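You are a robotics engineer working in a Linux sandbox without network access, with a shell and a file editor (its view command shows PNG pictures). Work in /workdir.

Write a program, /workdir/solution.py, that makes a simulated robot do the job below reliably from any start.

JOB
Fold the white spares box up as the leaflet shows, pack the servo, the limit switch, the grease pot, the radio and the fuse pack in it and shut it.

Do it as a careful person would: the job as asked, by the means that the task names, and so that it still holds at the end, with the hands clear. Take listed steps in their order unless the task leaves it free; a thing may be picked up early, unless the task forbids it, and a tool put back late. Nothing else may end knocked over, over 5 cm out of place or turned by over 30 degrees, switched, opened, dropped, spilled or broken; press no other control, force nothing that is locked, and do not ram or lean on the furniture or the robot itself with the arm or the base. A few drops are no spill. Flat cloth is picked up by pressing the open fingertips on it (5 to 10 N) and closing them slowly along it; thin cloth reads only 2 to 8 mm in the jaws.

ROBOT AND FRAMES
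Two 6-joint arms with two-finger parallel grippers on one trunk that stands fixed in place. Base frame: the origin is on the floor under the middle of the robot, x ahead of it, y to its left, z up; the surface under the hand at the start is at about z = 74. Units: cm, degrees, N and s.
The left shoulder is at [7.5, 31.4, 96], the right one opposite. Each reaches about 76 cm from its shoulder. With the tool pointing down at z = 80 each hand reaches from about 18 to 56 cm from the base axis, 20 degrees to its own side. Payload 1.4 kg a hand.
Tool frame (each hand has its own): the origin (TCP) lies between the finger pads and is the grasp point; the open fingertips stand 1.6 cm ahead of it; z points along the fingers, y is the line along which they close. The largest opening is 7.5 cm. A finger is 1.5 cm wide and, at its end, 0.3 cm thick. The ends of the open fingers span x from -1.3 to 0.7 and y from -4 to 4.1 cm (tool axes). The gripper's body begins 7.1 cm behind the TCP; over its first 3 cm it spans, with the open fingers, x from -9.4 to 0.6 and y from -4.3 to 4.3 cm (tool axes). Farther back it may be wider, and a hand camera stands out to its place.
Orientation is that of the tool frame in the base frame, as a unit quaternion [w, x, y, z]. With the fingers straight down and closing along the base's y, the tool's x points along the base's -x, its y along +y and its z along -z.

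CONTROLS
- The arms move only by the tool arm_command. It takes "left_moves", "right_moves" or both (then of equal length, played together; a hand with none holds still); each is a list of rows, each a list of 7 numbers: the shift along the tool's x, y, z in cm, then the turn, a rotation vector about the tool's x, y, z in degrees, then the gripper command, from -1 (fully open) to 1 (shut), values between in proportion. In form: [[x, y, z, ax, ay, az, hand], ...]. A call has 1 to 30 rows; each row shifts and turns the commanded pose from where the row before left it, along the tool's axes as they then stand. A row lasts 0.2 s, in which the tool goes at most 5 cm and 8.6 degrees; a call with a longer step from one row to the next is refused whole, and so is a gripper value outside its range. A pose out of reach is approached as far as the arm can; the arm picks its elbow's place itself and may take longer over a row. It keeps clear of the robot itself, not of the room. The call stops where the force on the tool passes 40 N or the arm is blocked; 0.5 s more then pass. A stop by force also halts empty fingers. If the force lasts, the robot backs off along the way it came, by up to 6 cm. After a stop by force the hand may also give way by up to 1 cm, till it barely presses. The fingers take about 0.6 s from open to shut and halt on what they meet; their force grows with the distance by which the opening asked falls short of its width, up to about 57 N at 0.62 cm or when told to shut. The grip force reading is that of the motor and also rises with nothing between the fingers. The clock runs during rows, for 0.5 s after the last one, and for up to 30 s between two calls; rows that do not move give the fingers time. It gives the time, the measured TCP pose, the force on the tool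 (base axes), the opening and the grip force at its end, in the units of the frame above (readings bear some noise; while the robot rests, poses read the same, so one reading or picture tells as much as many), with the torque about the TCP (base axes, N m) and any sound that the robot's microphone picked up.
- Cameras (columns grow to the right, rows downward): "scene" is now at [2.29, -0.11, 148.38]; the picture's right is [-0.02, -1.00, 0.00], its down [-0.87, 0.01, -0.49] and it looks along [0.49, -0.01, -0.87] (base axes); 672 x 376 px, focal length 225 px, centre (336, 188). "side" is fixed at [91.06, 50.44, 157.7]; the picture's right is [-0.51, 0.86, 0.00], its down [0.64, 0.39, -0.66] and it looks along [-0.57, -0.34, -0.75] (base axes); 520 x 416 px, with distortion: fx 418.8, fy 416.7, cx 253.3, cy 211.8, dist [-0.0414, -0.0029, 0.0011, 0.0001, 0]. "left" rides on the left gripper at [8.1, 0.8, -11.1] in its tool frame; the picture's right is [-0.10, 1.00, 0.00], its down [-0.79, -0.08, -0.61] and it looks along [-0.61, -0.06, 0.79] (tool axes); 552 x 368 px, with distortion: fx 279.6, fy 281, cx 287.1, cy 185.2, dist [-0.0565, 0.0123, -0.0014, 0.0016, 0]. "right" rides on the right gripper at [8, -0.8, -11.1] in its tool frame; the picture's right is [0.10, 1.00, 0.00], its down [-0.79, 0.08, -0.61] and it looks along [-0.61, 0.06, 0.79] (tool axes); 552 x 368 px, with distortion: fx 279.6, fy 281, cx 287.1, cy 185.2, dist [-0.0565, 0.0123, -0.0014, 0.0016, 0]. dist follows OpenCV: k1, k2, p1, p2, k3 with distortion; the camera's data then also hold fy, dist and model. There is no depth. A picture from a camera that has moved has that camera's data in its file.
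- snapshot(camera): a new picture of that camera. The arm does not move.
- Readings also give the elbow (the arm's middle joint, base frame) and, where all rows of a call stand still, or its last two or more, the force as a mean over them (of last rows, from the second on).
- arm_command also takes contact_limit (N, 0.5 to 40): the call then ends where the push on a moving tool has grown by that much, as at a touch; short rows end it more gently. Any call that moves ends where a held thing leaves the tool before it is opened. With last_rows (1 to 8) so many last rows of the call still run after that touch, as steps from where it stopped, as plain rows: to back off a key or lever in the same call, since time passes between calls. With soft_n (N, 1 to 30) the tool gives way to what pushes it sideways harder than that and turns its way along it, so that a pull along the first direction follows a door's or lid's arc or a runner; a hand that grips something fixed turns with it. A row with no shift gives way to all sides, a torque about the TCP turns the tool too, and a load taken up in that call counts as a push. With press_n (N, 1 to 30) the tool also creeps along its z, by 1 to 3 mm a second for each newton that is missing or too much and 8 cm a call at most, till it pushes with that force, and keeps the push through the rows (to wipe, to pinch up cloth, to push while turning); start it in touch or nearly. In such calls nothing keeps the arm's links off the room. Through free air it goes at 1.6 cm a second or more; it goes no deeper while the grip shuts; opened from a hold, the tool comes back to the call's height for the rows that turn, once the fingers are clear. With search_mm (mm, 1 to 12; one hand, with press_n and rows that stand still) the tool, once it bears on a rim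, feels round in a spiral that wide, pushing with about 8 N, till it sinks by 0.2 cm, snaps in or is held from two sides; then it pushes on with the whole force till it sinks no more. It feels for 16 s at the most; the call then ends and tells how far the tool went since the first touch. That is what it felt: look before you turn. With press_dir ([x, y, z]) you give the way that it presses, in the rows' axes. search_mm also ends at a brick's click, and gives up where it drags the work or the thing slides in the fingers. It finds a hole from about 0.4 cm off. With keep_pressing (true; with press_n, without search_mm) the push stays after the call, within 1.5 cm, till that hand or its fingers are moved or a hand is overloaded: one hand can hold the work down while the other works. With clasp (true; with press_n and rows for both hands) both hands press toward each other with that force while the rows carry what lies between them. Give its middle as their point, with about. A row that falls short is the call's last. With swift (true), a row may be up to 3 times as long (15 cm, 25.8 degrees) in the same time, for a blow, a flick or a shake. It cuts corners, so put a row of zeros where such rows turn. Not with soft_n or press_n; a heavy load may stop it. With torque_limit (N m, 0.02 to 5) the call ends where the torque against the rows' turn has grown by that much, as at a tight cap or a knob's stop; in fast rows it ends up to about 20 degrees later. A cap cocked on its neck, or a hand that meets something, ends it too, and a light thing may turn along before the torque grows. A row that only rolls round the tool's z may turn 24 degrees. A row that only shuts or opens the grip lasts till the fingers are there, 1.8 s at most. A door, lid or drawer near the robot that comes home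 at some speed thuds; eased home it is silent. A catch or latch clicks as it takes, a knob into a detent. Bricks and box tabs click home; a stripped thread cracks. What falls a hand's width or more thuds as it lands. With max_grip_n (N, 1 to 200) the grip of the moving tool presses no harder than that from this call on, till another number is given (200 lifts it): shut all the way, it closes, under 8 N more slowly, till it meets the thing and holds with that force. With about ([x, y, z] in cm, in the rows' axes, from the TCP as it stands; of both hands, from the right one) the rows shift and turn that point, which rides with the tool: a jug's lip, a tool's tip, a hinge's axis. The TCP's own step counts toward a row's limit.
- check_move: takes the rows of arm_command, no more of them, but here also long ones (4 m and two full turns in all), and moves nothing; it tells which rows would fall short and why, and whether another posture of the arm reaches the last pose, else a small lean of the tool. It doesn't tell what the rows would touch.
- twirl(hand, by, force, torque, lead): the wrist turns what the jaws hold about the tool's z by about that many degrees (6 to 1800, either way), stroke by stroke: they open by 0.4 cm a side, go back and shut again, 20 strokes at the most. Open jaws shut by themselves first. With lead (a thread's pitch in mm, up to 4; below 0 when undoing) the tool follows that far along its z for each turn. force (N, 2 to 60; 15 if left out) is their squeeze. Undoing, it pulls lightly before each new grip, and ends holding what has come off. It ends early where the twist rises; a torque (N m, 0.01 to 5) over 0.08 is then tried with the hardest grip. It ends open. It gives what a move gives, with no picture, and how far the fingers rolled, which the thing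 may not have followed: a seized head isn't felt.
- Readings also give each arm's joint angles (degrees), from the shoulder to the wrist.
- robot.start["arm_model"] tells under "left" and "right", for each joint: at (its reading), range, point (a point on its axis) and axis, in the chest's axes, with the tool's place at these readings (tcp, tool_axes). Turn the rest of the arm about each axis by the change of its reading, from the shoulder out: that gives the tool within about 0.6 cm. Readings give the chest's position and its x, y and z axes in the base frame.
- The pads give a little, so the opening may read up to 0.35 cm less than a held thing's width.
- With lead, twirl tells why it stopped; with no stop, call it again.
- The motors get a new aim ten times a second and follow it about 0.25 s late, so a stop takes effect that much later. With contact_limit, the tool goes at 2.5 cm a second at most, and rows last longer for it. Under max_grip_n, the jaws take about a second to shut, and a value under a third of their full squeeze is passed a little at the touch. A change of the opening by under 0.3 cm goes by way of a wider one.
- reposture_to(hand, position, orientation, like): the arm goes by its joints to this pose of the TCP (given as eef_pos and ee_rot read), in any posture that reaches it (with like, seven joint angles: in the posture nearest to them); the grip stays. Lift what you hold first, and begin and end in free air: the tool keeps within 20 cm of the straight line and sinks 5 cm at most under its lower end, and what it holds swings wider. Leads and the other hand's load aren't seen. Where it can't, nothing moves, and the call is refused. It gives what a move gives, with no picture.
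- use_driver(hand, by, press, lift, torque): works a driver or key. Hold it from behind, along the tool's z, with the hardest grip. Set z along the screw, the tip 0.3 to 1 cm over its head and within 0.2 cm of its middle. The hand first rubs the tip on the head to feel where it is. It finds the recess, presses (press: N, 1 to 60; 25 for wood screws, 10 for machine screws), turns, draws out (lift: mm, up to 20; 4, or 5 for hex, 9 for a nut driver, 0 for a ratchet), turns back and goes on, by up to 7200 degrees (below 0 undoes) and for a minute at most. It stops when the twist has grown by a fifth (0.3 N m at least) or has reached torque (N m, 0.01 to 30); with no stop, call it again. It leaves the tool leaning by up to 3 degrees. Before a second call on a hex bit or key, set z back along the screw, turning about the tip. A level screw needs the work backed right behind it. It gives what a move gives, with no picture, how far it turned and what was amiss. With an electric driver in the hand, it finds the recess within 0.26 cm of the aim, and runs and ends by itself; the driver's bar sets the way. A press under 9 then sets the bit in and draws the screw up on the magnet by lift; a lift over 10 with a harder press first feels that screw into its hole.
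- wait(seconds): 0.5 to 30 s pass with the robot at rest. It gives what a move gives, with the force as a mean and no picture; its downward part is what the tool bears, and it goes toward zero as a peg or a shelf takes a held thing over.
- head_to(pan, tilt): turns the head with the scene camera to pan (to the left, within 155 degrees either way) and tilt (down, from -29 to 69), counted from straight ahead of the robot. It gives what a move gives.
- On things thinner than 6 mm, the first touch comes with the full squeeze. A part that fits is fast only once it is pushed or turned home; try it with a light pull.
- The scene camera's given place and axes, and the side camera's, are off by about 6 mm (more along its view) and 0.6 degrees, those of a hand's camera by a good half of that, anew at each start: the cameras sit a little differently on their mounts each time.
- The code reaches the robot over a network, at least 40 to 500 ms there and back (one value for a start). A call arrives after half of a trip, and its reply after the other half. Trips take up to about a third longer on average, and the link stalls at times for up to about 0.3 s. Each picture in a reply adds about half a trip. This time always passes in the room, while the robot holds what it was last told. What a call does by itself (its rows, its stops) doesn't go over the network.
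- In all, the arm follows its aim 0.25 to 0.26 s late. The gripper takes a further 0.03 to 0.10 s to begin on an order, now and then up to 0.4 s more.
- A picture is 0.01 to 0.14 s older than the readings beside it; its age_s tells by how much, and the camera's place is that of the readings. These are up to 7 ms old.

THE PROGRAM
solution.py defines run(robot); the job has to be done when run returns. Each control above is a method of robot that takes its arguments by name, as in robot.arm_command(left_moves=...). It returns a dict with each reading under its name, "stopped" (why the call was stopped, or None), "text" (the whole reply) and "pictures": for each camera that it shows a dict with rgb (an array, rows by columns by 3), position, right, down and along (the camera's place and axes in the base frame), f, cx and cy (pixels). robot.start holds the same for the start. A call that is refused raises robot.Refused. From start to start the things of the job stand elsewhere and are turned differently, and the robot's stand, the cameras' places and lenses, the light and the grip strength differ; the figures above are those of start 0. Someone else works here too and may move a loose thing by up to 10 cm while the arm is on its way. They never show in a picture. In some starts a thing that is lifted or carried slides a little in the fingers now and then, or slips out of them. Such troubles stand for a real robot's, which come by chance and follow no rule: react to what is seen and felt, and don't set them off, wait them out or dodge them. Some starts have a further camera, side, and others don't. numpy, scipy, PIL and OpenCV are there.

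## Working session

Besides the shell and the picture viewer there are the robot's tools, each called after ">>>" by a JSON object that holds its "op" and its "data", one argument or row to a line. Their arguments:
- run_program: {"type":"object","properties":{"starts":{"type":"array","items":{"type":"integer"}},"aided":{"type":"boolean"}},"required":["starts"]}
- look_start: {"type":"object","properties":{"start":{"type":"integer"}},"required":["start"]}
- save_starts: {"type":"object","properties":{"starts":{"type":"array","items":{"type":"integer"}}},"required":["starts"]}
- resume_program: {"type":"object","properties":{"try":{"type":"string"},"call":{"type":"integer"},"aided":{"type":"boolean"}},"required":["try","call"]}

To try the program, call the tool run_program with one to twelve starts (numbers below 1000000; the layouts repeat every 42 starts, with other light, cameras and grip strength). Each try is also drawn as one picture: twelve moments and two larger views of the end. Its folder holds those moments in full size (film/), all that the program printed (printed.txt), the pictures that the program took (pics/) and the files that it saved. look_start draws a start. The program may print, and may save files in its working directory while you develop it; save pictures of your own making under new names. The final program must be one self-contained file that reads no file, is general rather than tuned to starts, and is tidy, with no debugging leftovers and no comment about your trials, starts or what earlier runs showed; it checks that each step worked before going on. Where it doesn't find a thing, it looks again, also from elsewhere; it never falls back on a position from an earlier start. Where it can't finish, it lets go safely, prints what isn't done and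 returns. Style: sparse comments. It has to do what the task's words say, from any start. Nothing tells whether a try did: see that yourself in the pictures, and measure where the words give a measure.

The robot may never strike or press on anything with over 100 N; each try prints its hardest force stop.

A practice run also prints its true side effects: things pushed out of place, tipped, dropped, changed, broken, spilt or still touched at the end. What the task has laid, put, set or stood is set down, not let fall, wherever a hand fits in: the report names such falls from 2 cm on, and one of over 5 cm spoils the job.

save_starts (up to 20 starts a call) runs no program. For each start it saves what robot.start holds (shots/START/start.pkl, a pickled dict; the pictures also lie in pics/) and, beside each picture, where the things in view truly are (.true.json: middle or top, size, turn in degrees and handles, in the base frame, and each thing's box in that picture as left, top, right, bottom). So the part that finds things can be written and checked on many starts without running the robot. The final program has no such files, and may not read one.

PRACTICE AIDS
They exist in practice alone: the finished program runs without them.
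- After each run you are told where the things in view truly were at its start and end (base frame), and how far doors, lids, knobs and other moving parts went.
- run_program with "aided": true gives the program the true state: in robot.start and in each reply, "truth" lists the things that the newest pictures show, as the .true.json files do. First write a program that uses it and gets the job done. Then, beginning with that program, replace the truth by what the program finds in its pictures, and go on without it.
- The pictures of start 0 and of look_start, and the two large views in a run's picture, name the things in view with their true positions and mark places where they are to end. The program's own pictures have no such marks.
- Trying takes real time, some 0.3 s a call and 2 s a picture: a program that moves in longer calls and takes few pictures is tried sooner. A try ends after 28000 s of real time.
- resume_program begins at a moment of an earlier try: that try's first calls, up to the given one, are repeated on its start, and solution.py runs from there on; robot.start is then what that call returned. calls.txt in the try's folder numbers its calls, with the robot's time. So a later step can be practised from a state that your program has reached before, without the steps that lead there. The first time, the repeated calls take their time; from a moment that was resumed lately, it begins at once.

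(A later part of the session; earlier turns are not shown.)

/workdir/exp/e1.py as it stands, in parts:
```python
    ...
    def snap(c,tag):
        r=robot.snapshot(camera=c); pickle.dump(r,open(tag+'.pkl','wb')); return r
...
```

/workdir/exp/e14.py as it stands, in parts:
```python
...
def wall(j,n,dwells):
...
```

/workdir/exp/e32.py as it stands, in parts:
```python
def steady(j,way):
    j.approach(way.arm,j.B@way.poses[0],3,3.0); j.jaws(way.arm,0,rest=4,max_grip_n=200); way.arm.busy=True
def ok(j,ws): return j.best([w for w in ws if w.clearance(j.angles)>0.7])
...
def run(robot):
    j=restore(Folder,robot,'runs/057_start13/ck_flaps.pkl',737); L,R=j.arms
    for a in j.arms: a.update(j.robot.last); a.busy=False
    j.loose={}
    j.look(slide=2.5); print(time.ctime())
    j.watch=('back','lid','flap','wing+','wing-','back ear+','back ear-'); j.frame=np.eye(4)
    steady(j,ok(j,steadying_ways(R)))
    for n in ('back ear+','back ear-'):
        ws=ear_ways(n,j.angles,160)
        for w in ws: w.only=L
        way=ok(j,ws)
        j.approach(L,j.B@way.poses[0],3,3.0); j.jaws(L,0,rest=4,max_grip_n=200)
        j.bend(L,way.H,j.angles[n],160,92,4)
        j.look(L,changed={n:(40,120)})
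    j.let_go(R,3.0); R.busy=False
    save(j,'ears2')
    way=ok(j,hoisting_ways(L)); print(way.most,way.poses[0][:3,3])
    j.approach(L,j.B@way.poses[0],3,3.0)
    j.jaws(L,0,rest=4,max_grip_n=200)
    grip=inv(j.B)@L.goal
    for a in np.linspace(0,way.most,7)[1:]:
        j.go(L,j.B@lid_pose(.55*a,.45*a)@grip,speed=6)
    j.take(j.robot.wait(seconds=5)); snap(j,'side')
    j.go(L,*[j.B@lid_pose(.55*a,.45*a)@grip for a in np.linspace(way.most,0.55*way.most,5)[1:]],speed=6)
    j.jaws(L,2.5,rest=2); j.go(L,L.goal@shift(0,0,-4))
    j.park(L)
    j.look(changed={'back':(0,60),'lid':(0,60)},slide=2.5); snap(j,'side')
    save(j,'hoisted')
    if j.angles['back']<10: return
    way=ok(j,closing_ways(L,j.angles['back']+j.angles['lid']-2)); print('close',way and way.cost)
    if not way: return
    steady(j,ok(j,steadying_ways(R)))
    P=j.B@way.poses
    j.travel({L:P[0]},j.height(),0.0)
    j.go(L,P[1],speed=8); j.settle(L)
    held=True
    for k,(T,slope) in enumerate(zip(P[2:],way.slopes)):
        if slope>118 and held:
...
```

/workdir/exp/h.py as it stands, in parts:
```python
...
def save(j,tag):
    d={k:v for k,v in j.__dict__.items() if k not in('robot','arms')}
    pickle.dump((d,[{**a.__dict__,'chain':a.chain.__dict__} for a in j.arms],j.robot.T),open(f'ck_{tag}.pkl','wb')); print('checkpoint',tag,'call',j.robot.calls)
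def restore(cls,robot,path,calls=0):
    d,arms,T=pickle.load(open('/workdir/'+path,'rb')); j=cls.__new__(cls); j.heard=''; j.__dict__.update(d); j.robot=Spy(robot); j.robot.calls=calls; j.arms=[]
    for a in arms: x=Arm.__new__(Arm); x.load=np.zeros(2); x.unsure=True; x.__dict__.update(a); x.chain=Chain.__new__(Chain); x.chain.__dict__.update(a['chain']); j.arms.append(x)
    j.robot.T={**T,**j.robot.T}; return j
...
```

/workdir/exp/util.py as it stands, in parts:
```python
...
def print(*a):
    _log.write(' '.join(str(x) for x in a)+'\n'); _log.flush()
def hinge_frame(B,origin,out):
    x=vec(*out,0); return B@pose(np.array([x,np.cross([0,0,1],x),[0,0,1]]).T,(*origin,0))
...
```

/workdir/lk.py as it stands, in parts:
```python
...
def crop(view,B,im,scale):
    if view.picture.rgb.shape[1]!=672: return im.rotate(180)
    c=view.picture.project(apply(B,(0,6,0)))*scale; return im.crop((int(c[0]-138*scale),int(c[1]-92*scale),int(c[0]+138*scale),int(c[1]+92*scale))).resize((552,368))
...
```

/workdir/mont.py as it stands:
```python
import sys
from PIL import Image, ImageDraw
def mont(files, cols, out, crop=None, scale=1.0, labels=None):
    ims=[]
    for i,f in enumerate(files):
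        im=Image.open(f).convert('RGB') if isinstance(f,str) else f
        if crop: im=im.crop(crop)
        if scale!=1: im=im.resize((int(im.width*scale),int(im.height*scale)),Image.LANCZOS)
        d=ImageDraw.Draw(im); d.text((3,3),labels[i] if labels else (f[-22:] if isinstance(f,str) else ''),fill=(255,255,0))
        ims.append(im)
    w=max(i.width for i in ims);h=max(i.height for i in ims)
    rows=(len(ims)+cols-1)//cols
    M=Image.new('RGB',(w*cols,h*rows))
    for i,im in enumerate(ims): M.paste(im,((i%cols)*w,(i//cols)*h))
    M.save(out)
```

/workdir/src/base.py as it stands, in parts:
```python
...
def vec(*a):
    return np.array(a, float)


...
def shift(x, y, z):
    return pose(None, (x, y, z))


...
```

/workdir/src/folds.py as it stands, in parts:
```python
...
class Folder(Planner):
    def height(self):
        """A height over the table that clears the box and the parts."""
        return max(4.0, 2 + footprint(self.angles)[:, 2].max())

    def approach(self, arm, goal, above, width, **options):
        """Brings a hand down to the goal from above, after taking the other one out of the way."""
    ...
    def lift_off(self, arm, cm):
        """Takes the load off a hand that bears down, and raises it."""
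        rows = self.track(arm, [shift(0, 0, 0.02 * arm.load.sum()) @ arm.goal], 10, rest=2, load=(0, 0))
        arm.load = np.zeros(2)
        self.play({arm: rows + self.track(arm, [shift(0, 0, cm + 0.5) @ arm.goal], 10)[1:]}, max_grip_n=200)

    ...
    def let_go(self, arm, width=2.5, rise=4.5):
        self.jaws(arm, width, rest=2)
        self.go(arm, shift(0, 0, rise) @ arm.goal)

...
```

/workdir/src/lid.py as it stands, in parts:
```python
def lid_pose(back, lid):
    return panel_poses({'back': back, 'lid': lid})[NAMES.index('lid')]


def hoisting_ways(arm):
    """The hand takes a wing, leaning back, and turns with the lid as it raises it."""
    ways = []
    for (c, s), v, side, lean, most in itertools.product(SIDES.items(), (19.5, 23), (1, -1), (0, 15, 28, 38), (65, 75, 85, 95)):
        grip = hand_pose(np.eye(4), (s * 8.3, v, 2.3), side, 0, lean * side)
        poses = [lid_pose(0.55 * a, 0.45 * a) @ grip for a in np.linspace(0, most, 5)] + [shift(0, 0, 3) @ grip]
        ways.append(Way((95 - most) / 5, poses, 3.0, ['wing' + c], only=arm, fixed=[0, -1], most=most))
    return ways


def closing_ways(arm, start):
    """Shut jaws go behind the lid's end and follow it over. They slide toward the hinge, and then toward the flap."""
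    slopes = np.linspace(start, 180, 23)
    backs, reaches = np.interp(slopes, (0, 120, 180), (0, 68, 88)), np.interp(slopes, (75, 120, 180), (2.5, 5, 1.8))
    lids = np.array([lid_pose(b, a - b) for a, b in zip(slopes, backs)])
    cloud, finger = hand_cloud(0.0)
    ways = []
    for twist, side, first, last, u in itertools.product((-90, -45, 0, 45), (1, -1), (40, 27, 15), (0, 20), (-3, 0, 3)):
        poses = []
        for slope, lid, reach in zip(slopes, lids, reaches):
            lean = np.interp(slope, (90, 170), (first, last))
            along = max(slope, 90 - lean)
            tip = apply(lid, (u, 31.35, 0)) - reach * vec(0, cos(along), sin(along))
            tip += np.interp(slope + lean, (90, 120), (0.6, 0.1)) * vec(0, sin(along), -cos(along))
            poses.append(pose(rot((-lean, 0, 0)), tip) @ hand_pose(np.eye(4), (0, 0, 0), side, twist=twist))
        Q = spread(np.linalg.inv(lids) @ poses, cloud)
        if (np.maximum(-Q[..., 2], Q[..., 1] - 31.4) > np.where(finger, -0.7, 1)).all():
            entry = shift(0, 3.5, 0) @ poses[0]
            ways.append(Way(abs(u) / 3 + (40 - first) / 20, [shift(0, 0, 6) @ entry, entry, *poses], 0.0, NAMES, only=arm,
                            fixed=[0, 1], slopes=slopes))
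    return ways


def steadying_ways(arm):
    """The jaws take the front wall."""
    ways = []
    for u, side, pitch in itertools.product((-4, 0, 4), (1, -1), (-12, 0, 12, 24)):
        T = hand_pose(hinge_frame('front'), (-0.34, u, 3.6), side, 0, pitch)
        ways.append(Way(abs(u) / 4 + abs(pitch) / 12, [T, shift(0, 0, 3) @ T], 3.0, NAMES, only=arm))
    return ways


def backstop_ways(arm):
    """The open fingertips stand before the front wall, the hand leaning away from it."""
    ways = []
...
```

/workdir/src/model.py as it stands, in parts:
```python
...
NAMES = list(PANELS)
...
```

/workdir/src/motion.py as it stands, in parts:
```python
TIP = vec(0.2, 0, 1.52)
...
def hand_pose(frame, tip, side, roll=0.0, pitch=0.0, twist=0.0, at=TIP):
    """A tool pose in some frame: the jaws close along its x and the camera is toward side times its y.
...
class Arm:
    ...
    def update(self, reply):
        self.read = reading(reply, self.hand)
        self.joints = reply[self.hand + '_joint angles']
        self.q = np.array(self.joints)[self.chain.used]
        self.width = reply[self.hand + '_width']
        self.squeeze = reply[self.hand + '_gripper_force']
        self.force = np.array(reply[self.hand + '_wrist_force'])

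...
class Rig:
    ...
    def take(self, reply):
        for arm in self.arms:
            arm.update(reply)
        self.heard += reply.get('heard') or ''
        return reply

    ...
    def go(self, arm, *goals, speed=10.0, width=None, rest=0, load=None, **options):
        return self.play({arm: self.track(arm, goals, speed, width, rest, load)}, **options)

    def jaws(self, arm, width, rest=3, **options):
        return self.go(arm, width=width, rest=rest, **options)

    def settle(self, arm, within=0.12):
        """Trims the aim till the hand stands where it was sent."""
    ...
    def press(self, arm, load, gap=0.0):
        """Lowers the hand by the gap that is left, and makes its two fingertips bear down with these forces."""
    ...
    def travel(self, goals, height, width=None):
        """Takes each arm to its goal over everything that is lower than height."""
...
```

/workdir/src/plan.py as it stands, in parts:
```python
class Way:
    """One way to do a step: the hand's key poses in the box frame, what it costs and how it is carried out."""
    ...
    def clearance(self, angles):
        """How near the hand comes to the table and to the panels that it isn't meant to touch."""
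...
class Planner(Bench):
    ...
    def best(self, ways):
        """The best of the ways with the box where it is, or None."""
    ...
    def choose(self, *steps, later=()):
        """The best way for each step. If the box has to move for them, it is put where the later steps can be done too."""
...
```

```bash
cd /workdir && python3 - <<'E'
s=open('src/lid.py').read()
s=s.replace("(0, 15, 28, 38), (65, 75, 85, 95)):","(0, 15, 28, 38), (45, 55, 65)):")
s=s.replace("poses = [lid_pose(0.55 * a, 0.45 * a) @ grip for a in np.linspace(0, most, 5)]","poses = [lid_pose(a, 0) @ grip for a in np.linspace(0, most, 5)]")
s=s.replace("Way((95 - most) / 5,","Way((65 - most) / 4 + max(most - lean - 25, 0),")
s=s.replace("np.interp(slopes, (0, 120, 180), (0, 68, 88))","np.interp(slopes, (0, 110, 180), (0, 85, 88))")
open('src/lid.py','w').write(s)
s=open('exp/e32.py').read()
s=s.replace("    j.let_go(R,3.0); R.busy=False\n","")
s=s.replace("lid_pose(.55*a,.45*a)","lid_pose(a,0)").replace("0.55*way.most","0.45*way.most")
s=s.replace("    steady(j,ok(j,steadying_ways(R)))\n    P=","    P=")
s=s.replace("j.angles['back']<10","j.robot.T['back']<10")
s=s.replace("way=ok(j,closing_ways(L,j.angles['back']+j.angles['lid']-2));","""ws=closing_ways(L,j.angles['back']+j.angles['lid']-2); way=ok(j,ws)
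    if not way:
        j.let_go(R,3.0); R.busy=False; way,st=j.choose(ws,steadying_ways(R)); steady(j,st)
    """.rstrip(' ')+'   ')
open('exp/e32.py','w').write(s)
E
./b2 exp/e32.py; cat exp/e32.py | sed -n 20,45p
```

```text
    way=ok(j,hoisting_ways(L)); print(way.most,way.poses[0][:3,3])
    j.approach(L,j.B@way.poses[0],3,3.0)
    j.jaws(L,0,rest=4,max_grip_n=200)
    grip=inv(j.B)@L.goal
    for a in np.linspace(0,way.most,7)[1:]:
        j.go(L,j.B@lid_pose(a,0)@grip,speed=6)
    j.take(j.robot.wait(seconds=5)); snap(j,'side')
    j.go(L,*[j.B@lid_pose(a,0)@grip for a in np.linspace(way.most,0.45*way.most,5)[1:]],speed=6)
    j.jaws(L,2.5,rest=2); j.go(L,L.goal@shift(0,0,-4))
    j.park(L)
    j.look(changed={'back':(0,60),'lid':(0,60)},slide=2.5); snap(j,'side')
    save(j,'hoisted')
    if j.robot.T['back']<10: return
    ws=closing_ways(L,j.angles['back']+j.angles['lid']-2); way=ok(j,ws)
    if not way:
        j.let_go(R,3.0); R.busy=False; way,st=j.choose(ws,steadying_ways(R)); steady(j,st)
    print('close',way and way.cost)
    if not way: return
    P=j.B@way.poses
    j.travel({L:P[0]},j.height(),0.0)
    j.go(L,P[1],speed=8); j.settle(L)
    held=True
    for k,(T,slope) in enumerate(zip(P[2:],way.slopes)):
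        if slope>118 and held:
            held=False; j.jaws(R,3,rest=2); j.go(R,shift(0,0,2.5)@R.goal); j.go(R,j.B@shift(0,-6,0)@inv(j.B)@R.goal)
            stop=j.best(backstop_ways(R)); j.go(R,(j.B@stop.poses[1],OPEN),j.B@stop.poses[0]); j.settle(R)
```

>>> {"op": "resume_program", "data": {
  "try": "057_start13",
  "call": 737,
  "aided": true
}}

```text
start 13: the program ran to its end; ended at 1386 s after 113 calls; force stops 0; side effects: spares front is still touched; spares lid is still touched; picture: runs/060_start13/film.png
truly, at the start (base frame, cm): white spares box middle [41.7, 1.5, 74.1], turned 18.0 degrees; servo middle [62.0, -21.9, 75.0], turned 0.0 degrees; white spares box inside top [41.7, 1.7, 74.3], turned 18.0 degrees; limit switch middle [46.9, -24.4, 74.9], turned -113.0 degrees; grease pot middle [27.3, -25.6, 75.2], turned -82.0 degrees; radio middle [28.4, 48.6, 75.0], turned -118.0 degrees; fuse pack middle [50.3, 37.4, 75.1], turned 163.0 degrees; white spares box left front ear middle [34.8, -13.0, 74.1], turned to -0.0 degrees (shut 90.0, open 0.0); white spares box wall top middle [46.1, -12.2, 74.1], turned to -0.0 degrees (shut 90.0, open 0.0); white spares box inner wall middle [47.0, -14.8, 74.1], turned to 0.0 degrees (shut 90.0, open 0.0); white spares box front wall middle [45.3, -9.5, 74.1], turned to -0.0 degrees (shut 90.0, open 0.0); white spares box left side middle [31.2, -1.8, 74.1], turned to 0.0 degrees (shut 90.0, open 0.0); line sensor middle [34.0, -36.5, 75.8], turned -90.0 degrees; long spacer middle [45.0, -36.4, 76.3], turned -90.0 degrees; white spares box lid flap middle [31.6, 33.3, 74.1], turned to 0.0 degrees (shut 90.0, open 0.0); white spares box right front ear middle [55.9,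 -6.3, 74.1], turned to -0.0 degrees (shut 90.0, open 0.0)
truly, at the end (base frame, cm): white spares box middle [34.4, -15.1, 74.1], turned -12.0 degrees; servo middle [62.0, -21.9, 75.0], turned 0.0 degrees; white spares box inside top [34.5, -14.9, 74.3], turned -12.0 degrees; limit switch middle [46.9, -24.4, 74.9], turned -113.0 degrees; grease pot middle [27.1, -26.0, 75.2], turned -82.0 degrees; radio middle [28.4, 48.6, 75.0], turned -118.0 degrees; fuse pack middle [50.3, 38.0, 75.1], turned 169.0 degrees; white spares box lid middle [36.3, -6.0, 86.4], turned to 53.1 degrees (shut 90.0, open 0.0); white spares box back wall middle [36.5, -4.7, 76.2], turned to 55.2 degrees (shut 90.0, open 0.0); white spares box left back ear middle [30.3, -5.3, 76.7], turned to 91.9 degrees (shut 90.0, open 0.0); white spares box lid flap middle [35.4, -10.5, 93.9], turned to 91.0 degrees (shut 90.0, open 0.0); white spares box right back ear middle [41.9, -7.5, 76.5], turned to 88.3 degrees (shut 90.0, open 0.0); white spares box left lid wing middle [27.7, -6.2, 86.1], turned to 86.1 degrees (shut 90.0, open 0.0); white spares box left side middle [25.9, -13.3, 76.6], turned to 88.5 degrees (shut 90.0, open 0.0); white spares box right lid wing middle [44.0, -9.6, 86.1], turned to 86.3 degrees (shut 90.0, open 0.0); white spares box right side middle [42.8, -16.8, 76.6], turned to 91.3 degrees (shut 90.0, open 0.0)
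truly, parts that move: white spares box left front ear turns from 90 (shut) to 0 (open) degrees: -0 at the start, -0 to 90 on the way, 89.6 at the end; white spares box wall top turns from 90 (shut) to 0 (open) degrees: -0 at the start, -0 to 77.5 on the way, 71.9 at the end; white spares box inner wall turns from 90 (shut) to 0 (open) degrees: 0 at the start, 0 to 107.1 on the way, 106.8 at the end; white spares box front wall turns from 90 (shut) to 0 (open) degrees: -0 at the start, -0 to 90.5 on the way, 89.8 at the end; white spares box left side turns from 90 (shut) to 0 (open) degrees: 0 at the start, 0 to 89 on the way, 88.5 at the end; white spares box lid flap turns from 90 (shut) to 0 (open) degrees: 0 at the start, 0 to 95.9 on the way, 91 at the end; white spares box right front ear turns from 90 (shut) to 0 (open) degrees: -0 at the start, -0 to 89.6 on the way, 89.6 at the end; white spares box right side turns from 90 (shut) to 0 (open) degrees: 90.5 at the start, 89.6 to 91.6 on the way, 91.3 at the end
```

```bash
cd /workdir; ./lg; cut -c1-170 runs/060_start13/trace.txt | grep -v -E 'travel|slide_box' | tail -n +19; python3 - <<'E'
from mont import *
import glob
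f=[x for x in sorted(glob.glob('runs/060_start13/pics/*side.png'))][1:]
mont([Image.open(x).crop((60,60,420,360)) for x in f],4,'v/a.png',labels=[x[-12:] for x in f],scale=1.1)
E
```

```text
/workdir/runs/060_start13
[738 1r] look   B=(36.9,0.6,-20.9) true(37.9,0.5,-21) flap=89/90? wing+=87/86? wing-=84/86? share 0.90
Tue Dec 22 13:35:09 2026
[753 45r] look left back ear+ B=(37.0,0.6,-20.3) true(37.9,0.5,-21) flap=89/90? wing+=87/86? wing-=84/86? share 0.85
[764 77r] look left back ear- B=(37.0,0.6,-20.4) true(37.9,0.5,-21) flap=89/90? wing+=87/86? wing-=85/86? share 0.85
checkpoint ears2 call 764
55 [ 8.3  20.28  3.62]
[782 125r] look  back,lid B=(37.0,0.6,-20.3) true(38.0,0.5,-21) back=12/16 lid=4/-1? flap=89/90? wing+=87/86? wing-=85/86? share 0.92
checkpoint hoisted call 783
[796 144r] look right  B=(35.5,0.7,-9.8) true(36.4,0.7,-11) back=12/16 lid=4/-1? flap=89/90? wing+=88/86? wing-=84/86? share 0.84
close 0.0
Tue Dec 22 13:39:09 2026
762 let_go<bend            0,0?,90?,86?,86?,87,92 |l p-5.2,8.6,7.35 e0.5,-0.1,-0.4 w2.50 g0 F0,0,-3 
766 approach<<module>      0,-0,90?,86,86?,87,92? |l p8.1,19.6,2.71 e-0.2,0.1,0.4 w3.02 g0 F1,0,2 
767 settle<approach        0,-0,90?,86,86?,87,92? |l p8.3,19.5,2.24 e-0.0,-0.0,-0.1 w3.02 g0 F-11,-4,2 
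768 <module><_run_code     -0,0,90?,90,86?,87,92? |l p8.2,19.5,2.05 e-0.1,-0.0,-0.3 w0.19 g53 F8,3,1 
769 <module><_run_code     5,3,90?,90,86?,87,92? |l p8.3,18.9,3.43 e0.0,-0.1,-0.5 w0.19 g53 F11,3,-2 
770 <module><_run_code     11,6,90?,90,86?,87,92? |l p8.4,18.3,4.88 e0.1,-0.0,-0.6 w0.19 g53 F12,2,-2 
771 <module><_run_code     18,8,90?,91,86?,87,92? |l p8.5,17.4,6.33 e0.2,0.0,-0.5 w0.19 g53 F12,1,-1 
772 <module><_run_code     29,5,90?,91,86?,87,92? |l p8.6,16.2,7.80 e0.3,0.1,-0.3 w0.19 g53 F-12,2,-3 
773 <module><_run_code     38,5,90?,91,86?,87,92? |l p8.6,15.0,8.87 e0.3,0.2,-0.2 w0.19 g53 F-10,3,-3 
774 <module><_run_code     46,6,90?,90,86?,87,92? |l p8.7,13.6,9.65 e0.4,0.3,-0.2 w0.19 g53 F-10,6,-2 
775 <module><_run_code     46,6,90?,90,86?,87,92? |l p8.6,13.6,9.66 e0.3,0.3,-0.2 w0.19 g53 F-6,4,-1 
777 <module><_run_code     24,0,90?,90,86?,87,92? |l p8.3,17.8,6.06 e0.0,0.2,-0.4 w0.19 g53 F6,0,0 |r p-0.2,-8.8,3.59 e0.0,0.0,-0.0 w0.84 g52 F-0,-0,3 
778 <module><_run_code     16,-1,90?,86,86?,87,92? |l p8.4,17.9,6.11 e0.1,0.2,-0.3 w2.51 g0 F-8,-1,-1 
779 <module><_run_code     16?,-1,90?,86,86?,87,92? |l p8.7,18.7,9.58 e0.4,0.2,-0.7 w2.51 g0 F0,-1,-4 
784 let_go<<module>        16,-1?,90?,86?,86?,87,92 |l p-27.7,40.4,22.56 e-0.1,0.2,-0.4 w7.42 g0 F2,4,1 |r p-0.2,-8.9,3.42 e-0.0,-0.1,-0.2 w2.95 g0 F2,3,0 
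785 let_go<<module>        16,-1?,90?,86?,86?,87,92 |r p0.0,-8.6,7.63 e0.2,0.3,-0.5 w2.95 g0 F-0,1,-4 
788 settle<approach        16,-1?,90?,86?,86?,87,92 |r p8.4,-6.0,2.69 e-0.1,-0.0,-0.1 w2.95 g0 F-5,-7,1 
789 settle<approach        16,-1?,90?,86?,86?,87,92 |r p8.7,-5.9,2.72 e0.1,0.1,-0.1 w2.95 g0 F-3,-5,2 
798 approach<steady        16,-1?,90?,86?,86?,87,92 |r p0.0,-8.9,3.87 e0.0,-0.1,0.3 w2.99 g0 F-1,-1,3 
799 settle<approach        16,-1?,90?,86?,86?,87,92 |r p0.0,-8.8,3.64 e0.0,0.0,0.0 w2.99 g0 F-0,0,2 
800 steady<<module>        16,-1?,90?,86?,86?,87,92 |r p0.0,-8.8,3.54 e0.0,0.0,-0.1 w0.85 g54 F3,1,5 
802 <module><_run_code     16?,-1,90,86?,86,87?,92? |l p-0.3,33.3,2.90 e-0.3,0.2,0.0 w0.00 g41 F-4,-3,2 
803 settle<<module>        16?,-1,90,86,86?,87?,92? |l p-0.1,33.1,2.77 e-0.1,-0.0,-0.1 w0.00 g41 F-7,-4,3 
804 <module><_run_code     16?,-1,90,86,86,87?,92? |l p-0.3,29.5,2.53 e-0.3,-0.1,-0.3 w0.00 g41 F6,5,-3 
805 <module><_run_code     16?,-1,90,86,86,87?,92? |l p0.1,29.0,4.73 e0.1,0.2,-0.8 w0.00 g41 F6,4,-4 
806 <module><_run_code     16?,2,90,86,86,87?,92? |l p0.3,28.1,7.35 e0.3,0.4,-0.7 w0.00 g40 F6,4,-3 
807 <module><_run_code     16?,4,90,86,86,87?,92? |l p0.2,26.7,9.69 e0.2,0.4,-0.7 w0.00 g40 F7,5,-3 
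808 <module><_run_code     16?,6,90,86,86,87?,92? |l p0.2,25.0,11.87 e0.2,0.4,-0.7 w0.00 g41 F6,5,-1 
810 <module><_run_code     16?,8,90,86,86,87?,92? |l p0.2,23.1,13.86 e0.2,0.5,-0.6 w0.00 g41 F7,5,-2 
811 <module><_run_code     16?,9,90,86,86,87?,92? |l p0.1,21.1,15.60 e0.1,0.5,-0.5 w0.00 g41 F7,4,-3 
812 <module><_run_code     16?,10,90,86,86,87?,92? |l p0.0,18.9,16.97 e0.0,0.5,-0.5 w0.00 g40 F6,4,0 
813 <module><_run_code     16?,10,90,86,86,87?,92? |l p0.0,16.6,18.06 e0.0,0.6,-0.4 w0.00 g41 F6,3,-1 
814 <module><_run_code     16?,10,90,86,86,87?,92? |l p0.1,14.2,18.50 e0.1,0.6,-0.3 w0.00 g41 F8,3,-0 
816 <module><_run_code     16?,10,90,86,86,87?,92? |l p0.0,11.7,18.48 e0.0,0.5,-0.2 w0.00 g41 F7,3,-0 
817 <module><_run_code     16?,10,90,86,86,87?,92? |l p-0.0,9.1,18.43 e-0.0,0.1,0.1 w0.00 g41 F8,2,0 
818 <module><_run_code     16?,11,90,86,86,87?,92? |l p-0.1,6.9,17.99 e-0.1,0.1,0.2 w0.00 g41 F4,1,2 
819 <module><_run_code     16?,19,90,86,86,87?,92? |l p-0.1,5.1,17.26 e-0.1,0.1,0.4 w0.00 g41 F3,1,2 
820 <module><_run_code     16?,14,90,86,86,87?,92? |l p-0.0,5.1,17.20 e-0.0,0.1,0.3 w0.00 g41 F2,1,1 |r p-0.1,-8.9,3.47 e-0.1,-0.1,-0.1 w3.04 g0 F-3,-2,2 
821 <module><_run_code     16?,8,90,86,86,87?,92? |l p0.0,5.1,17.16 e0.0,0.2,0.3 w0.00 g41 F3,1,1 |r p0.2,-8.7,5.61 e0.2,0.1,-0.5 w3.05 g0 F-0,0,-4 
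822 <module><_run_code     53,6,90,86?,86?,88,92 |l p0.0,5.1,17.15 e0.0,0.1,0.2 w0.00 g41 F3,1,1 |r p-0.2,-14.9,5.84 e-0.2,-0.1,-0.3 w3.05 g0 F5,4,-1 
823 <module><_run_code     53,6,90,86,86,88,92 |r p-0.5,-10.1,1.86 e-0.5,-0.2,-0.3 w7.51 g0 F-3,-3,2 
824 settle<<module>        54,6,90,86,86,88,92 |r p0.5,-9.6,2.36 e0.5,0.3,0.2 w7.51 g0 F-3,-2,-2 
825 settle<<module>        54,6,90,86,86,88,92 |r p-0.2,-10.0,2.03 e-0.2,-0.1,-0.2 w7.51 g0 F4,1,-3 
826 settle<<module>        54,6,90,86,86,88,92 |r p0.1,-9.9,2.17 e0.1,0.0,-0.0 w7.51 g0 F1,1,-4 
827 <module><_run_code     56,7,90,86,86,88,92 |l p-0.2,3.7,16.26 e-0.2,0.0,0.4 w0.00 g41 F-7,3,-1 
829 <module><_run_code     61,8,90,86,86,89,92 |l p-0.2,2.0,15.69 e-0.2,0.0,0.4 w0.00 g41 F-7,2,-1 |r p0.1,-9.8,2.18 e0.1,0.1,-0.0 w7.51 g0 F-1,0,-5 
830 <module><_run_code     65,9,90,86,86,89,92 |l p0.3,0.3,14.95 e0.3,-0.1,0.5 w0.00 g41 F-7,4,1 
831 <module><_run_code     68,13,90,86,86,89,92 |l p0.3,-1.4,14.18 e0.3,-0.4,0.7 w0.00 g41 F-0,1,2 
832 <module><_run_code     68,19,90,86,86,89,92 |l p0.4,-3.2,13.39 e0.4,-0.8,1.2 w0.00 g41 F-5,5,6 
833 <module><_run_code     63,33,91,86,86,89,92 |l p0.1,-3.7,11.20 e0.1,-0.0,0.5 w0.00 g41 F-7,5,0 |r p0.1,-9.9,2.21 e0.1,0.0,0.0 w7.51 g0 F1,1,-3 
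835 <module><_run_code     70,31,91,86,86,89,92 |l p0.2,-4.8,9.62 e0.2,-0.0,0.5 w0.00 g41 F-9,6,-1 
836 <module><_run_code     63,44,91,86,86,89,92 |l p-0.2,-5.2,8.33 e-0.2,0.4,1.1 w0.00 g41 F-2,7,11 |r p-0.0,-9.9,2.16 e-0.0,-0.0,-0.0 w7.51 g0 F1,0,-4 
837 <module><_run_code     32,79,92,86,86,87,92 |l p-0.4,-4.2,6.45 e-0.4,2.0,1.2 w0.00 g41 F-2,12,17 |r p-0.2,-10.2,1.91 e-0.2,-0.3,-0.3 w7.51 g0 F1,-1,-3 
840 press<<module>         32,79,93,86,86,87,92 |l p-0.6,-4.2,6.32 e-0.6,2.0,1.5 w0.00 g41 F3,8,20 |r p-0.2,-10.3,1.88 e-0.2,-0.4,-0.3 w7.51 g0 F1,-2,-3 
841 press<<module>         31,80,96,86,86,87,92 |l p-0.9,-4.1,5.99 e-0.9,2.1,0.9 w0.00 g41 F8,6,22 |r p-0.2,-10.4,1.83 e-0.2,-0.5,-0.4 w7.51 g0 F1,-2,-2 
842 press<<module>         30,81,96,86,86,87,92 |l p-1.0,-4.1,5.98 e-1.0,2.1,0.6 w0.00 g41 F-2,12,17 |r p-0.2,-10.4,1.81 e-0.2,-0.5,-0.4 w7.51 g0 F0,-3,-3 
843 press<<module>         30,81,96,86,86,87,92 |l p-1.0,-4.1,6.02 e-1.0,2.1,0.4 w0.00 g40 F2,9,14 |r p-0.3,-10.5,1.77 e-0.3,-0.6,-0.4 w7.51 g0 F0,-2,-1 
844 press<<module>         30,81,96,86,86,87,92 |l p-1.0,-4.1,6.06 e-1.0,2.1,0.1 w0.00 g40 F-1,10,10 |r p-0.3,-10.5,1.75 e-0.3,-0.6,-0.5 w7.51 g0 F1,-2,-1 
845 <module><_run_code     30,81,96,86,86,87,92 |l p-1.1,-4.1,6.12 e-1.1,2.1,0.2 w0.00 g40 F-1,8,10 |r p-0.3,-10.5,1.71 e-0.3,-0.6,-0.5 w7.51 g0 F-0,-4,-1 
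847 lift_off<<module>      56,53,91,86,86,88,92 |l p0.6,-6.2,12.42 e0.6,-0.0,-0.0 w0.00 g41 F2,-0,-2 |r p-0.0,-10.2,1.98 e-0.0,-0.3,-0.2 w7.51 g0 F-0,-1,-2 
848 <module><_run_code     55,53,91,86,86,88,92 |l p0.4,-6.1,12.51 e0.4,0.1,0.1 w0.00 g40 F1,0,-2 |r p0.0,-10.1,2.01 e0.0,-0.2,-0.2 w7.51 g0 F-0,0,-2 
```

View /workdir/v/a.png

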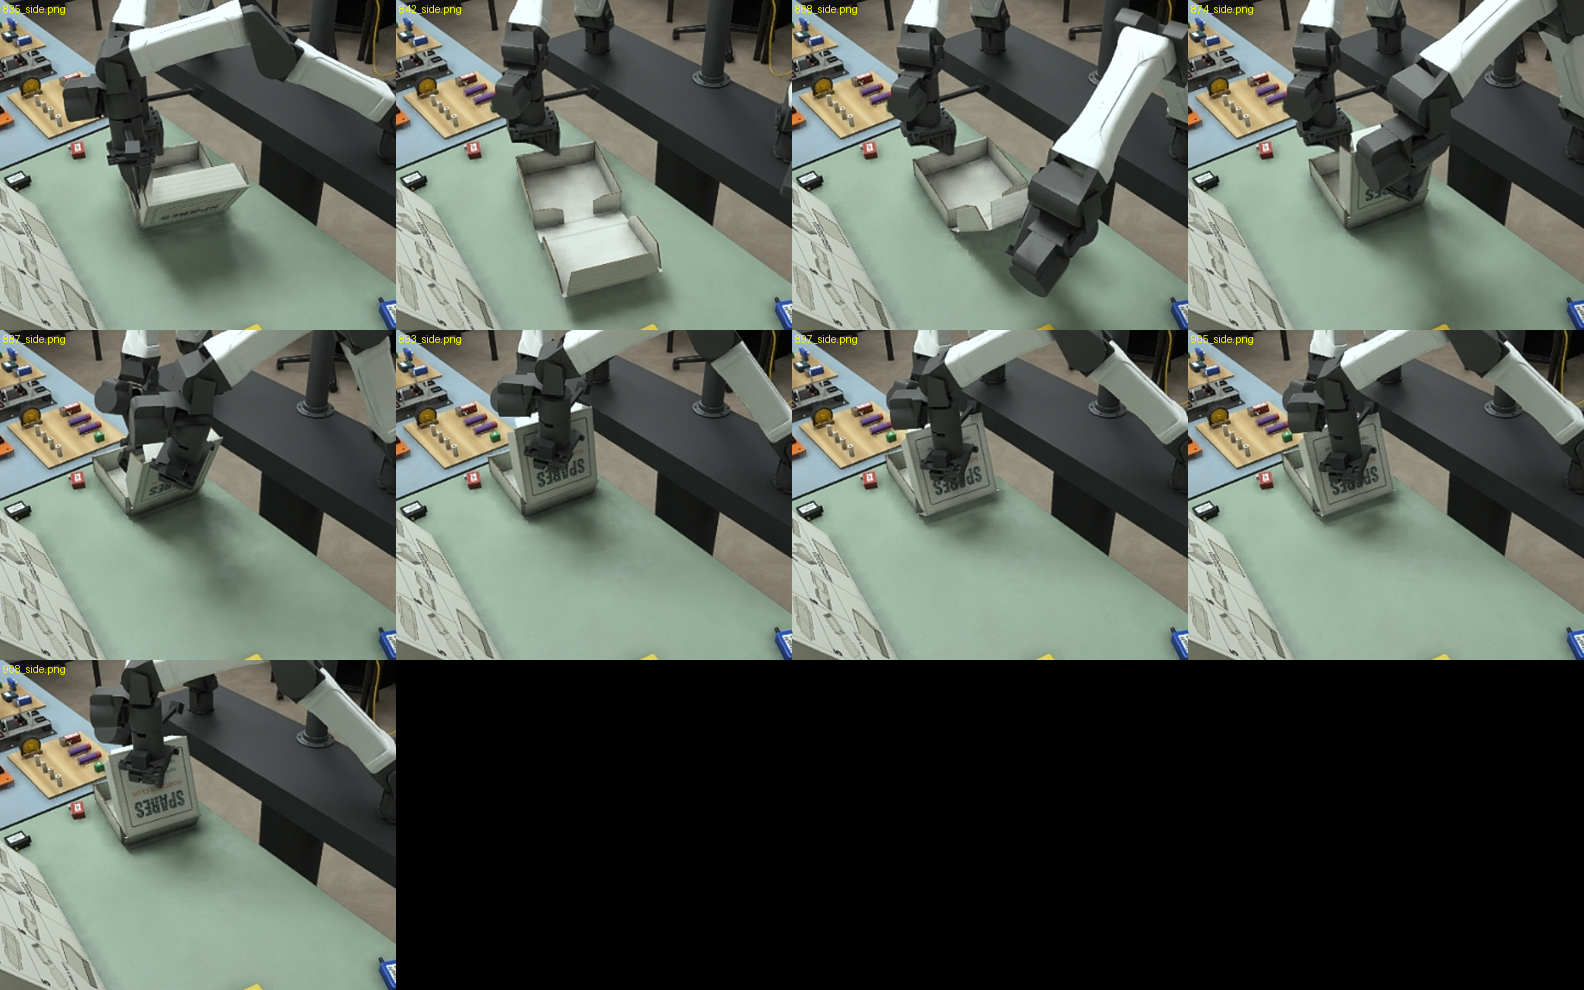

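```bash
cd /workdir && python3 - <<'E'
s=open('src/lid.py').read()
a=s.index('def steadying_ways')
s=s[:a]+'''def steadying_ways(arm):
    """The jaws take the front wall. Later the hand leans away: one finger backs the wall, the other guides the flap in."""
    H = hinge_frame('front')
    ways = []
    for u, side, pitch in itertools.product((-4, 0, 4), (1, -1), (-12, 0, 12, 24)):
        grip = hand_pose(H, (-0.34, u, 3.6), side, 0, pitch)
        guide = hand_pose(H, (0.2, u, 4.1), side, -40, pitch, at=TIP + vec(0, side * 1.1, 0))
        poses = [grip, shift(0, 0, 3) @ grip, guide, shift(0, -1.5, 4) @ guide]
        ways.append(Way(abs(u) / 4 + abs(pitch) / 12, poses, 3.0, NAMES, only=arm))
    return ways
'''
s=s.replace("np.interp(slopes, (0, 110, 180), (0, 85, 88)), np.interp(slopes, (75, 120, 180), (2.5, 5, 1.8))","np.interp(slopes, (0, 100, 180), (0, 90, 90)), np.interp(slopes, (75, 110, 180), (2.5, 5.5, 1.8))")
open('src/lid.py','w').write(s)
E
cat > exp/e33.py <<'E'
def steady(j,way):
    j.approach(way.arm,j.B@way.poses[0],3,3.0); j.jaws(way.arm,0,rest=4,max_grip_n=200); way.arm.busy=True
def ok(j,ws): return j.best([w for w in ws if w.clearance(j.angles)>0.7])
@guarded
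def run(robot):
    j=restore(Folder,robot,'runs/060_start13/ck_hoisted.pkl',783); L,R=j.arms
    for a in j.arms: a.update(j.robot.last)
    j.let_go(R,3.0); R.busy=False
    way,st=j.choose(closing_ways(L,j.angles['back']+j.angles['lid']-2),steadying_ways(R)); steady(j,st)
    save(j,'steady')
    P=j.B@way.poses
    j.travel({L:P[0]},j.height(),0.0)
    j.go(L,P[1],speed=8); j.settle(L)
    stage=0
    for k,(T,slope) in enumerate(zip(P[2:],way.slopes)):
        if slope>116 and stage==0:
            stage=1; j.take(j.robot.wait(seconds=4)); j.go(R,(j.B@st.poses[2],2.2),speed=5); j.settle(R); snap(j,'side')
        if slope>174 and stage==1:
            stage=2; snap(j,'side','right'); j.go(R,j.B@st.poses[3],speed=5)
        j.go(L,T,speed=5)
        if slope>125: snap(j,'side')
    j.press(L,(4,4),0.3)
    j.take(j.robot.wait(seconds=5)); snap(j,'side')
    j.lift_off(L,6); j.take(j.robot.wait(seconds=3)); snap(j,'side','scene'); print(time.ctime())
E
./b2 exp/e33.py
```

```text
(no output)
```

>>> {"op": "resume_program", "data": {
  "try": "060_start13",
  "call": 783,
  "aided": true
}}

```text
start 13: the program ran to its end; ended at 1384 s after 66 calls; force stops 2, the hardest at 48 N; side effects: spares lid is still touched; picture: runs/061_start13/film.png
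truly, at the start (base frame, cm): white spares box middle [41.7, 1.5, 74.1], turned 18.0 degrees; servo middle [62.0, -21.9, 75.0], turned 0.0 degrees; white spares box inside top [41.7, 1.7, 74.3], turned 18.0 degrees; limit switch middle [46.9, -24.4, 74.9], turned -113.0 degrees; grease pot middle [27.3, -25.6, 75.2], turned -82.0 degrees; radio middle [28.4, 48.6, 75.0], turned -118.0 degrees; fuse pack middle [50.3, 37.4, 75.1], turned 163.0 degrees; white spares box left front ear middle [34.8, -13.0, 74.1], turned to -0.0 degrees (shut 90.0, open 0.0); white spares box wall top middle [46.1, -12.2, 74.1], turned to -0.0 degrees (shut 90.0, open 0.0); white spares box inner wall middle [47.0, -14.8, 74.1], turned to 0.0 degrees (shut 90.0, open 0.0); white spares box front wall middle [45.3, -9.5, 74.1], turned to -0.0 degrees (shut 90.0, open 0.0); white spares box left side middle [31.2, -1.8, 74.1], turned to 0.0 degrees (shut 90.0, open 0.0); line sensor middle [34.0, -36.5, 75.8], turned -90.0 degrees; long spacer middle [45.0, -36.4, 76.3], turned -90.0 degrees; white spares box lid flap middle [31.6, 33.3, 74.1], turned to 0.0 degrees (shut 90.0, open 0.0); white spares box right front ear middle [55.9, -6.3, 74.1], turned to -0.0 degrees (shut 90.0, open 0.0)
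truly, at the end (base frame, cm): white spares box middle [35.5, -11.9, 74.1], turned -1.0 degrees; servo middle [62.0, -21.9, 75.0], turned 0.0 degrees; white spares box inside top [35.5, -11.8, 74.3], turned -1.0 degrees; limit switch middle [46.9, -24.4, 74.9], turned -113.0 degrees; grease pot middle [27.3, -25.6, 75.2], turned -82.0 degrees; radio middle [28.4, 48.6, 75.0], turned -118.0 degrees; fuse pack middle [50.3, 38.0, 75.1], turned 169.0 degrees; white spares box lid middle [35.7, -3.4, 87.3], turned to 29.6 degrees (shut 90.0, open 0.0); white spares box left lid wing middle [27.2, -5.2, 87.2], turned to 84.2 degrees (shut 90.0, open 0.0); white spares box lid flap middle [35.6, -7.4, 95.2], turned to 91.1 degrees (shut 90.0, open 0.0); white spares box left side middle [26.3, -11.8, 76.5], turned to 75.0 degrees (shut 90.0, open 0.0); white spares box right lid wing middle [44.3, -5.4, 87.2], turned to 75.3 degrees (shut 90.0, open 0.0); white spares box left back ear middle [29.0, -3.1, 77.2], turned to 92.5 degrees (shut 90.0, open 0.0); white spares box back wall middle [35.7, -2.1, 76.5], turned to 73.9 degrees (shut 90.0, open 0.0); white spares box inner wall middle [35.4, -22.6, 80.2], turned to 61.1 degrees (shut 90.0, open 0.0); white spares box right side middle [44.9, -12.1, 76.5], turned to 74.3 degrees (shut 90.0, open 0.0)
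truly, parts that move: white spares box left front ear turns from 90 (shut) to 0 (open) degrees: -0 at the start, -0 to -0 on the way, -0 at the end; white spares box wall top turns from 90 (shut) to 0 (open) degrees: -0 at the start, -0 to 77.5 on the way, 26.5 at the end; white spares box inner wall turns from 90 (shut) to 0 (open) degrees: 0 at the start, 0 to 108.5 on the way, 61.1 at the end; white spares box front wall turns from 90 (shut) to 0 (open) degrees: -0 at the start, -0 to 91 on the way, 50.5 at the end; white spares box left side turns from 90 (shut) to 0 (open) degrees: 0 at the start, 0 to 89 on the way, 75 at the end; white spares box lid flap turns from 90 (shut) to 0 (open) degrees: 0 at the start, 0 to 126.2 on the way, 91.1 at the end; white spares box right front ear turns from 90 (shut) to 0 (open) degrees: -0 at the start, -0 to 92.8 on the way, 75 at the end; white spares box right side turns from 90 (shut) to 0 (open) degrees: 90.5 at the start, 74.3 to 91.6 on the way, 74.3 at the end
```

```bash
cd /workdir && ./lg runs/061_start13 | tail -60 && wc -l src/*.py exp/h.py && ls runs/061_start13 runs/061_start13/pics | head -80
```

```text
runs/061_start13
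[795 134r] look right  B=(35.2,0.8,-9.6) true(36.2,0.8,-11) back=13/16 lid=4/-1? flap=89/90? wing+=88/86 wing-=84/86? share 0.86
checkpoint steady call 799
   !! 835 stopped in row 2 (left hand): the force on the tool passed its limit at 48 N (the readings are from after the  []
   !! 840 stopped in row 9 (left hand): the force on the tool passed its limit at 46 N (the readings are from after the  []
Tue Dec 22 13:45:30 2026
  194 src/base.py
   82 src/bench.py
   81 src/calib.py
  350 src/folds.py
   49 src/lid.py
  109 src/model.py
  268 src/motion.py
  120 src/plan.py
   53 src/scene.py
  189 src/track.py
  104 exp/h.py
 1599 total
runs/061_start13:
calls.txt
ck_steady.pkl
film
film.png
log.txt
look_795.pkl
pics
printed.txt
solution.py
trace.txt

runs/061_start13/pics:
844_side.json
844_side.png
855_right.json
855_right.png
856_scene.json
856_scene.png
882_side.json
882_side.png
885_side.json
885_side.png
887_side.json
887_side.png
889_side.json
889_side.png
891_side.json
891_side.png
893_side.json
893_side.png
895_side.json
895_side.png
897_side.json
897_side.png
898_side.json
898_side.png
899_right.json
899_right.png
902_side.json
902_side.png
906_side.json
906_side.png
909_side.json
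909_side.png
910_scene.json
910_scene.png
```

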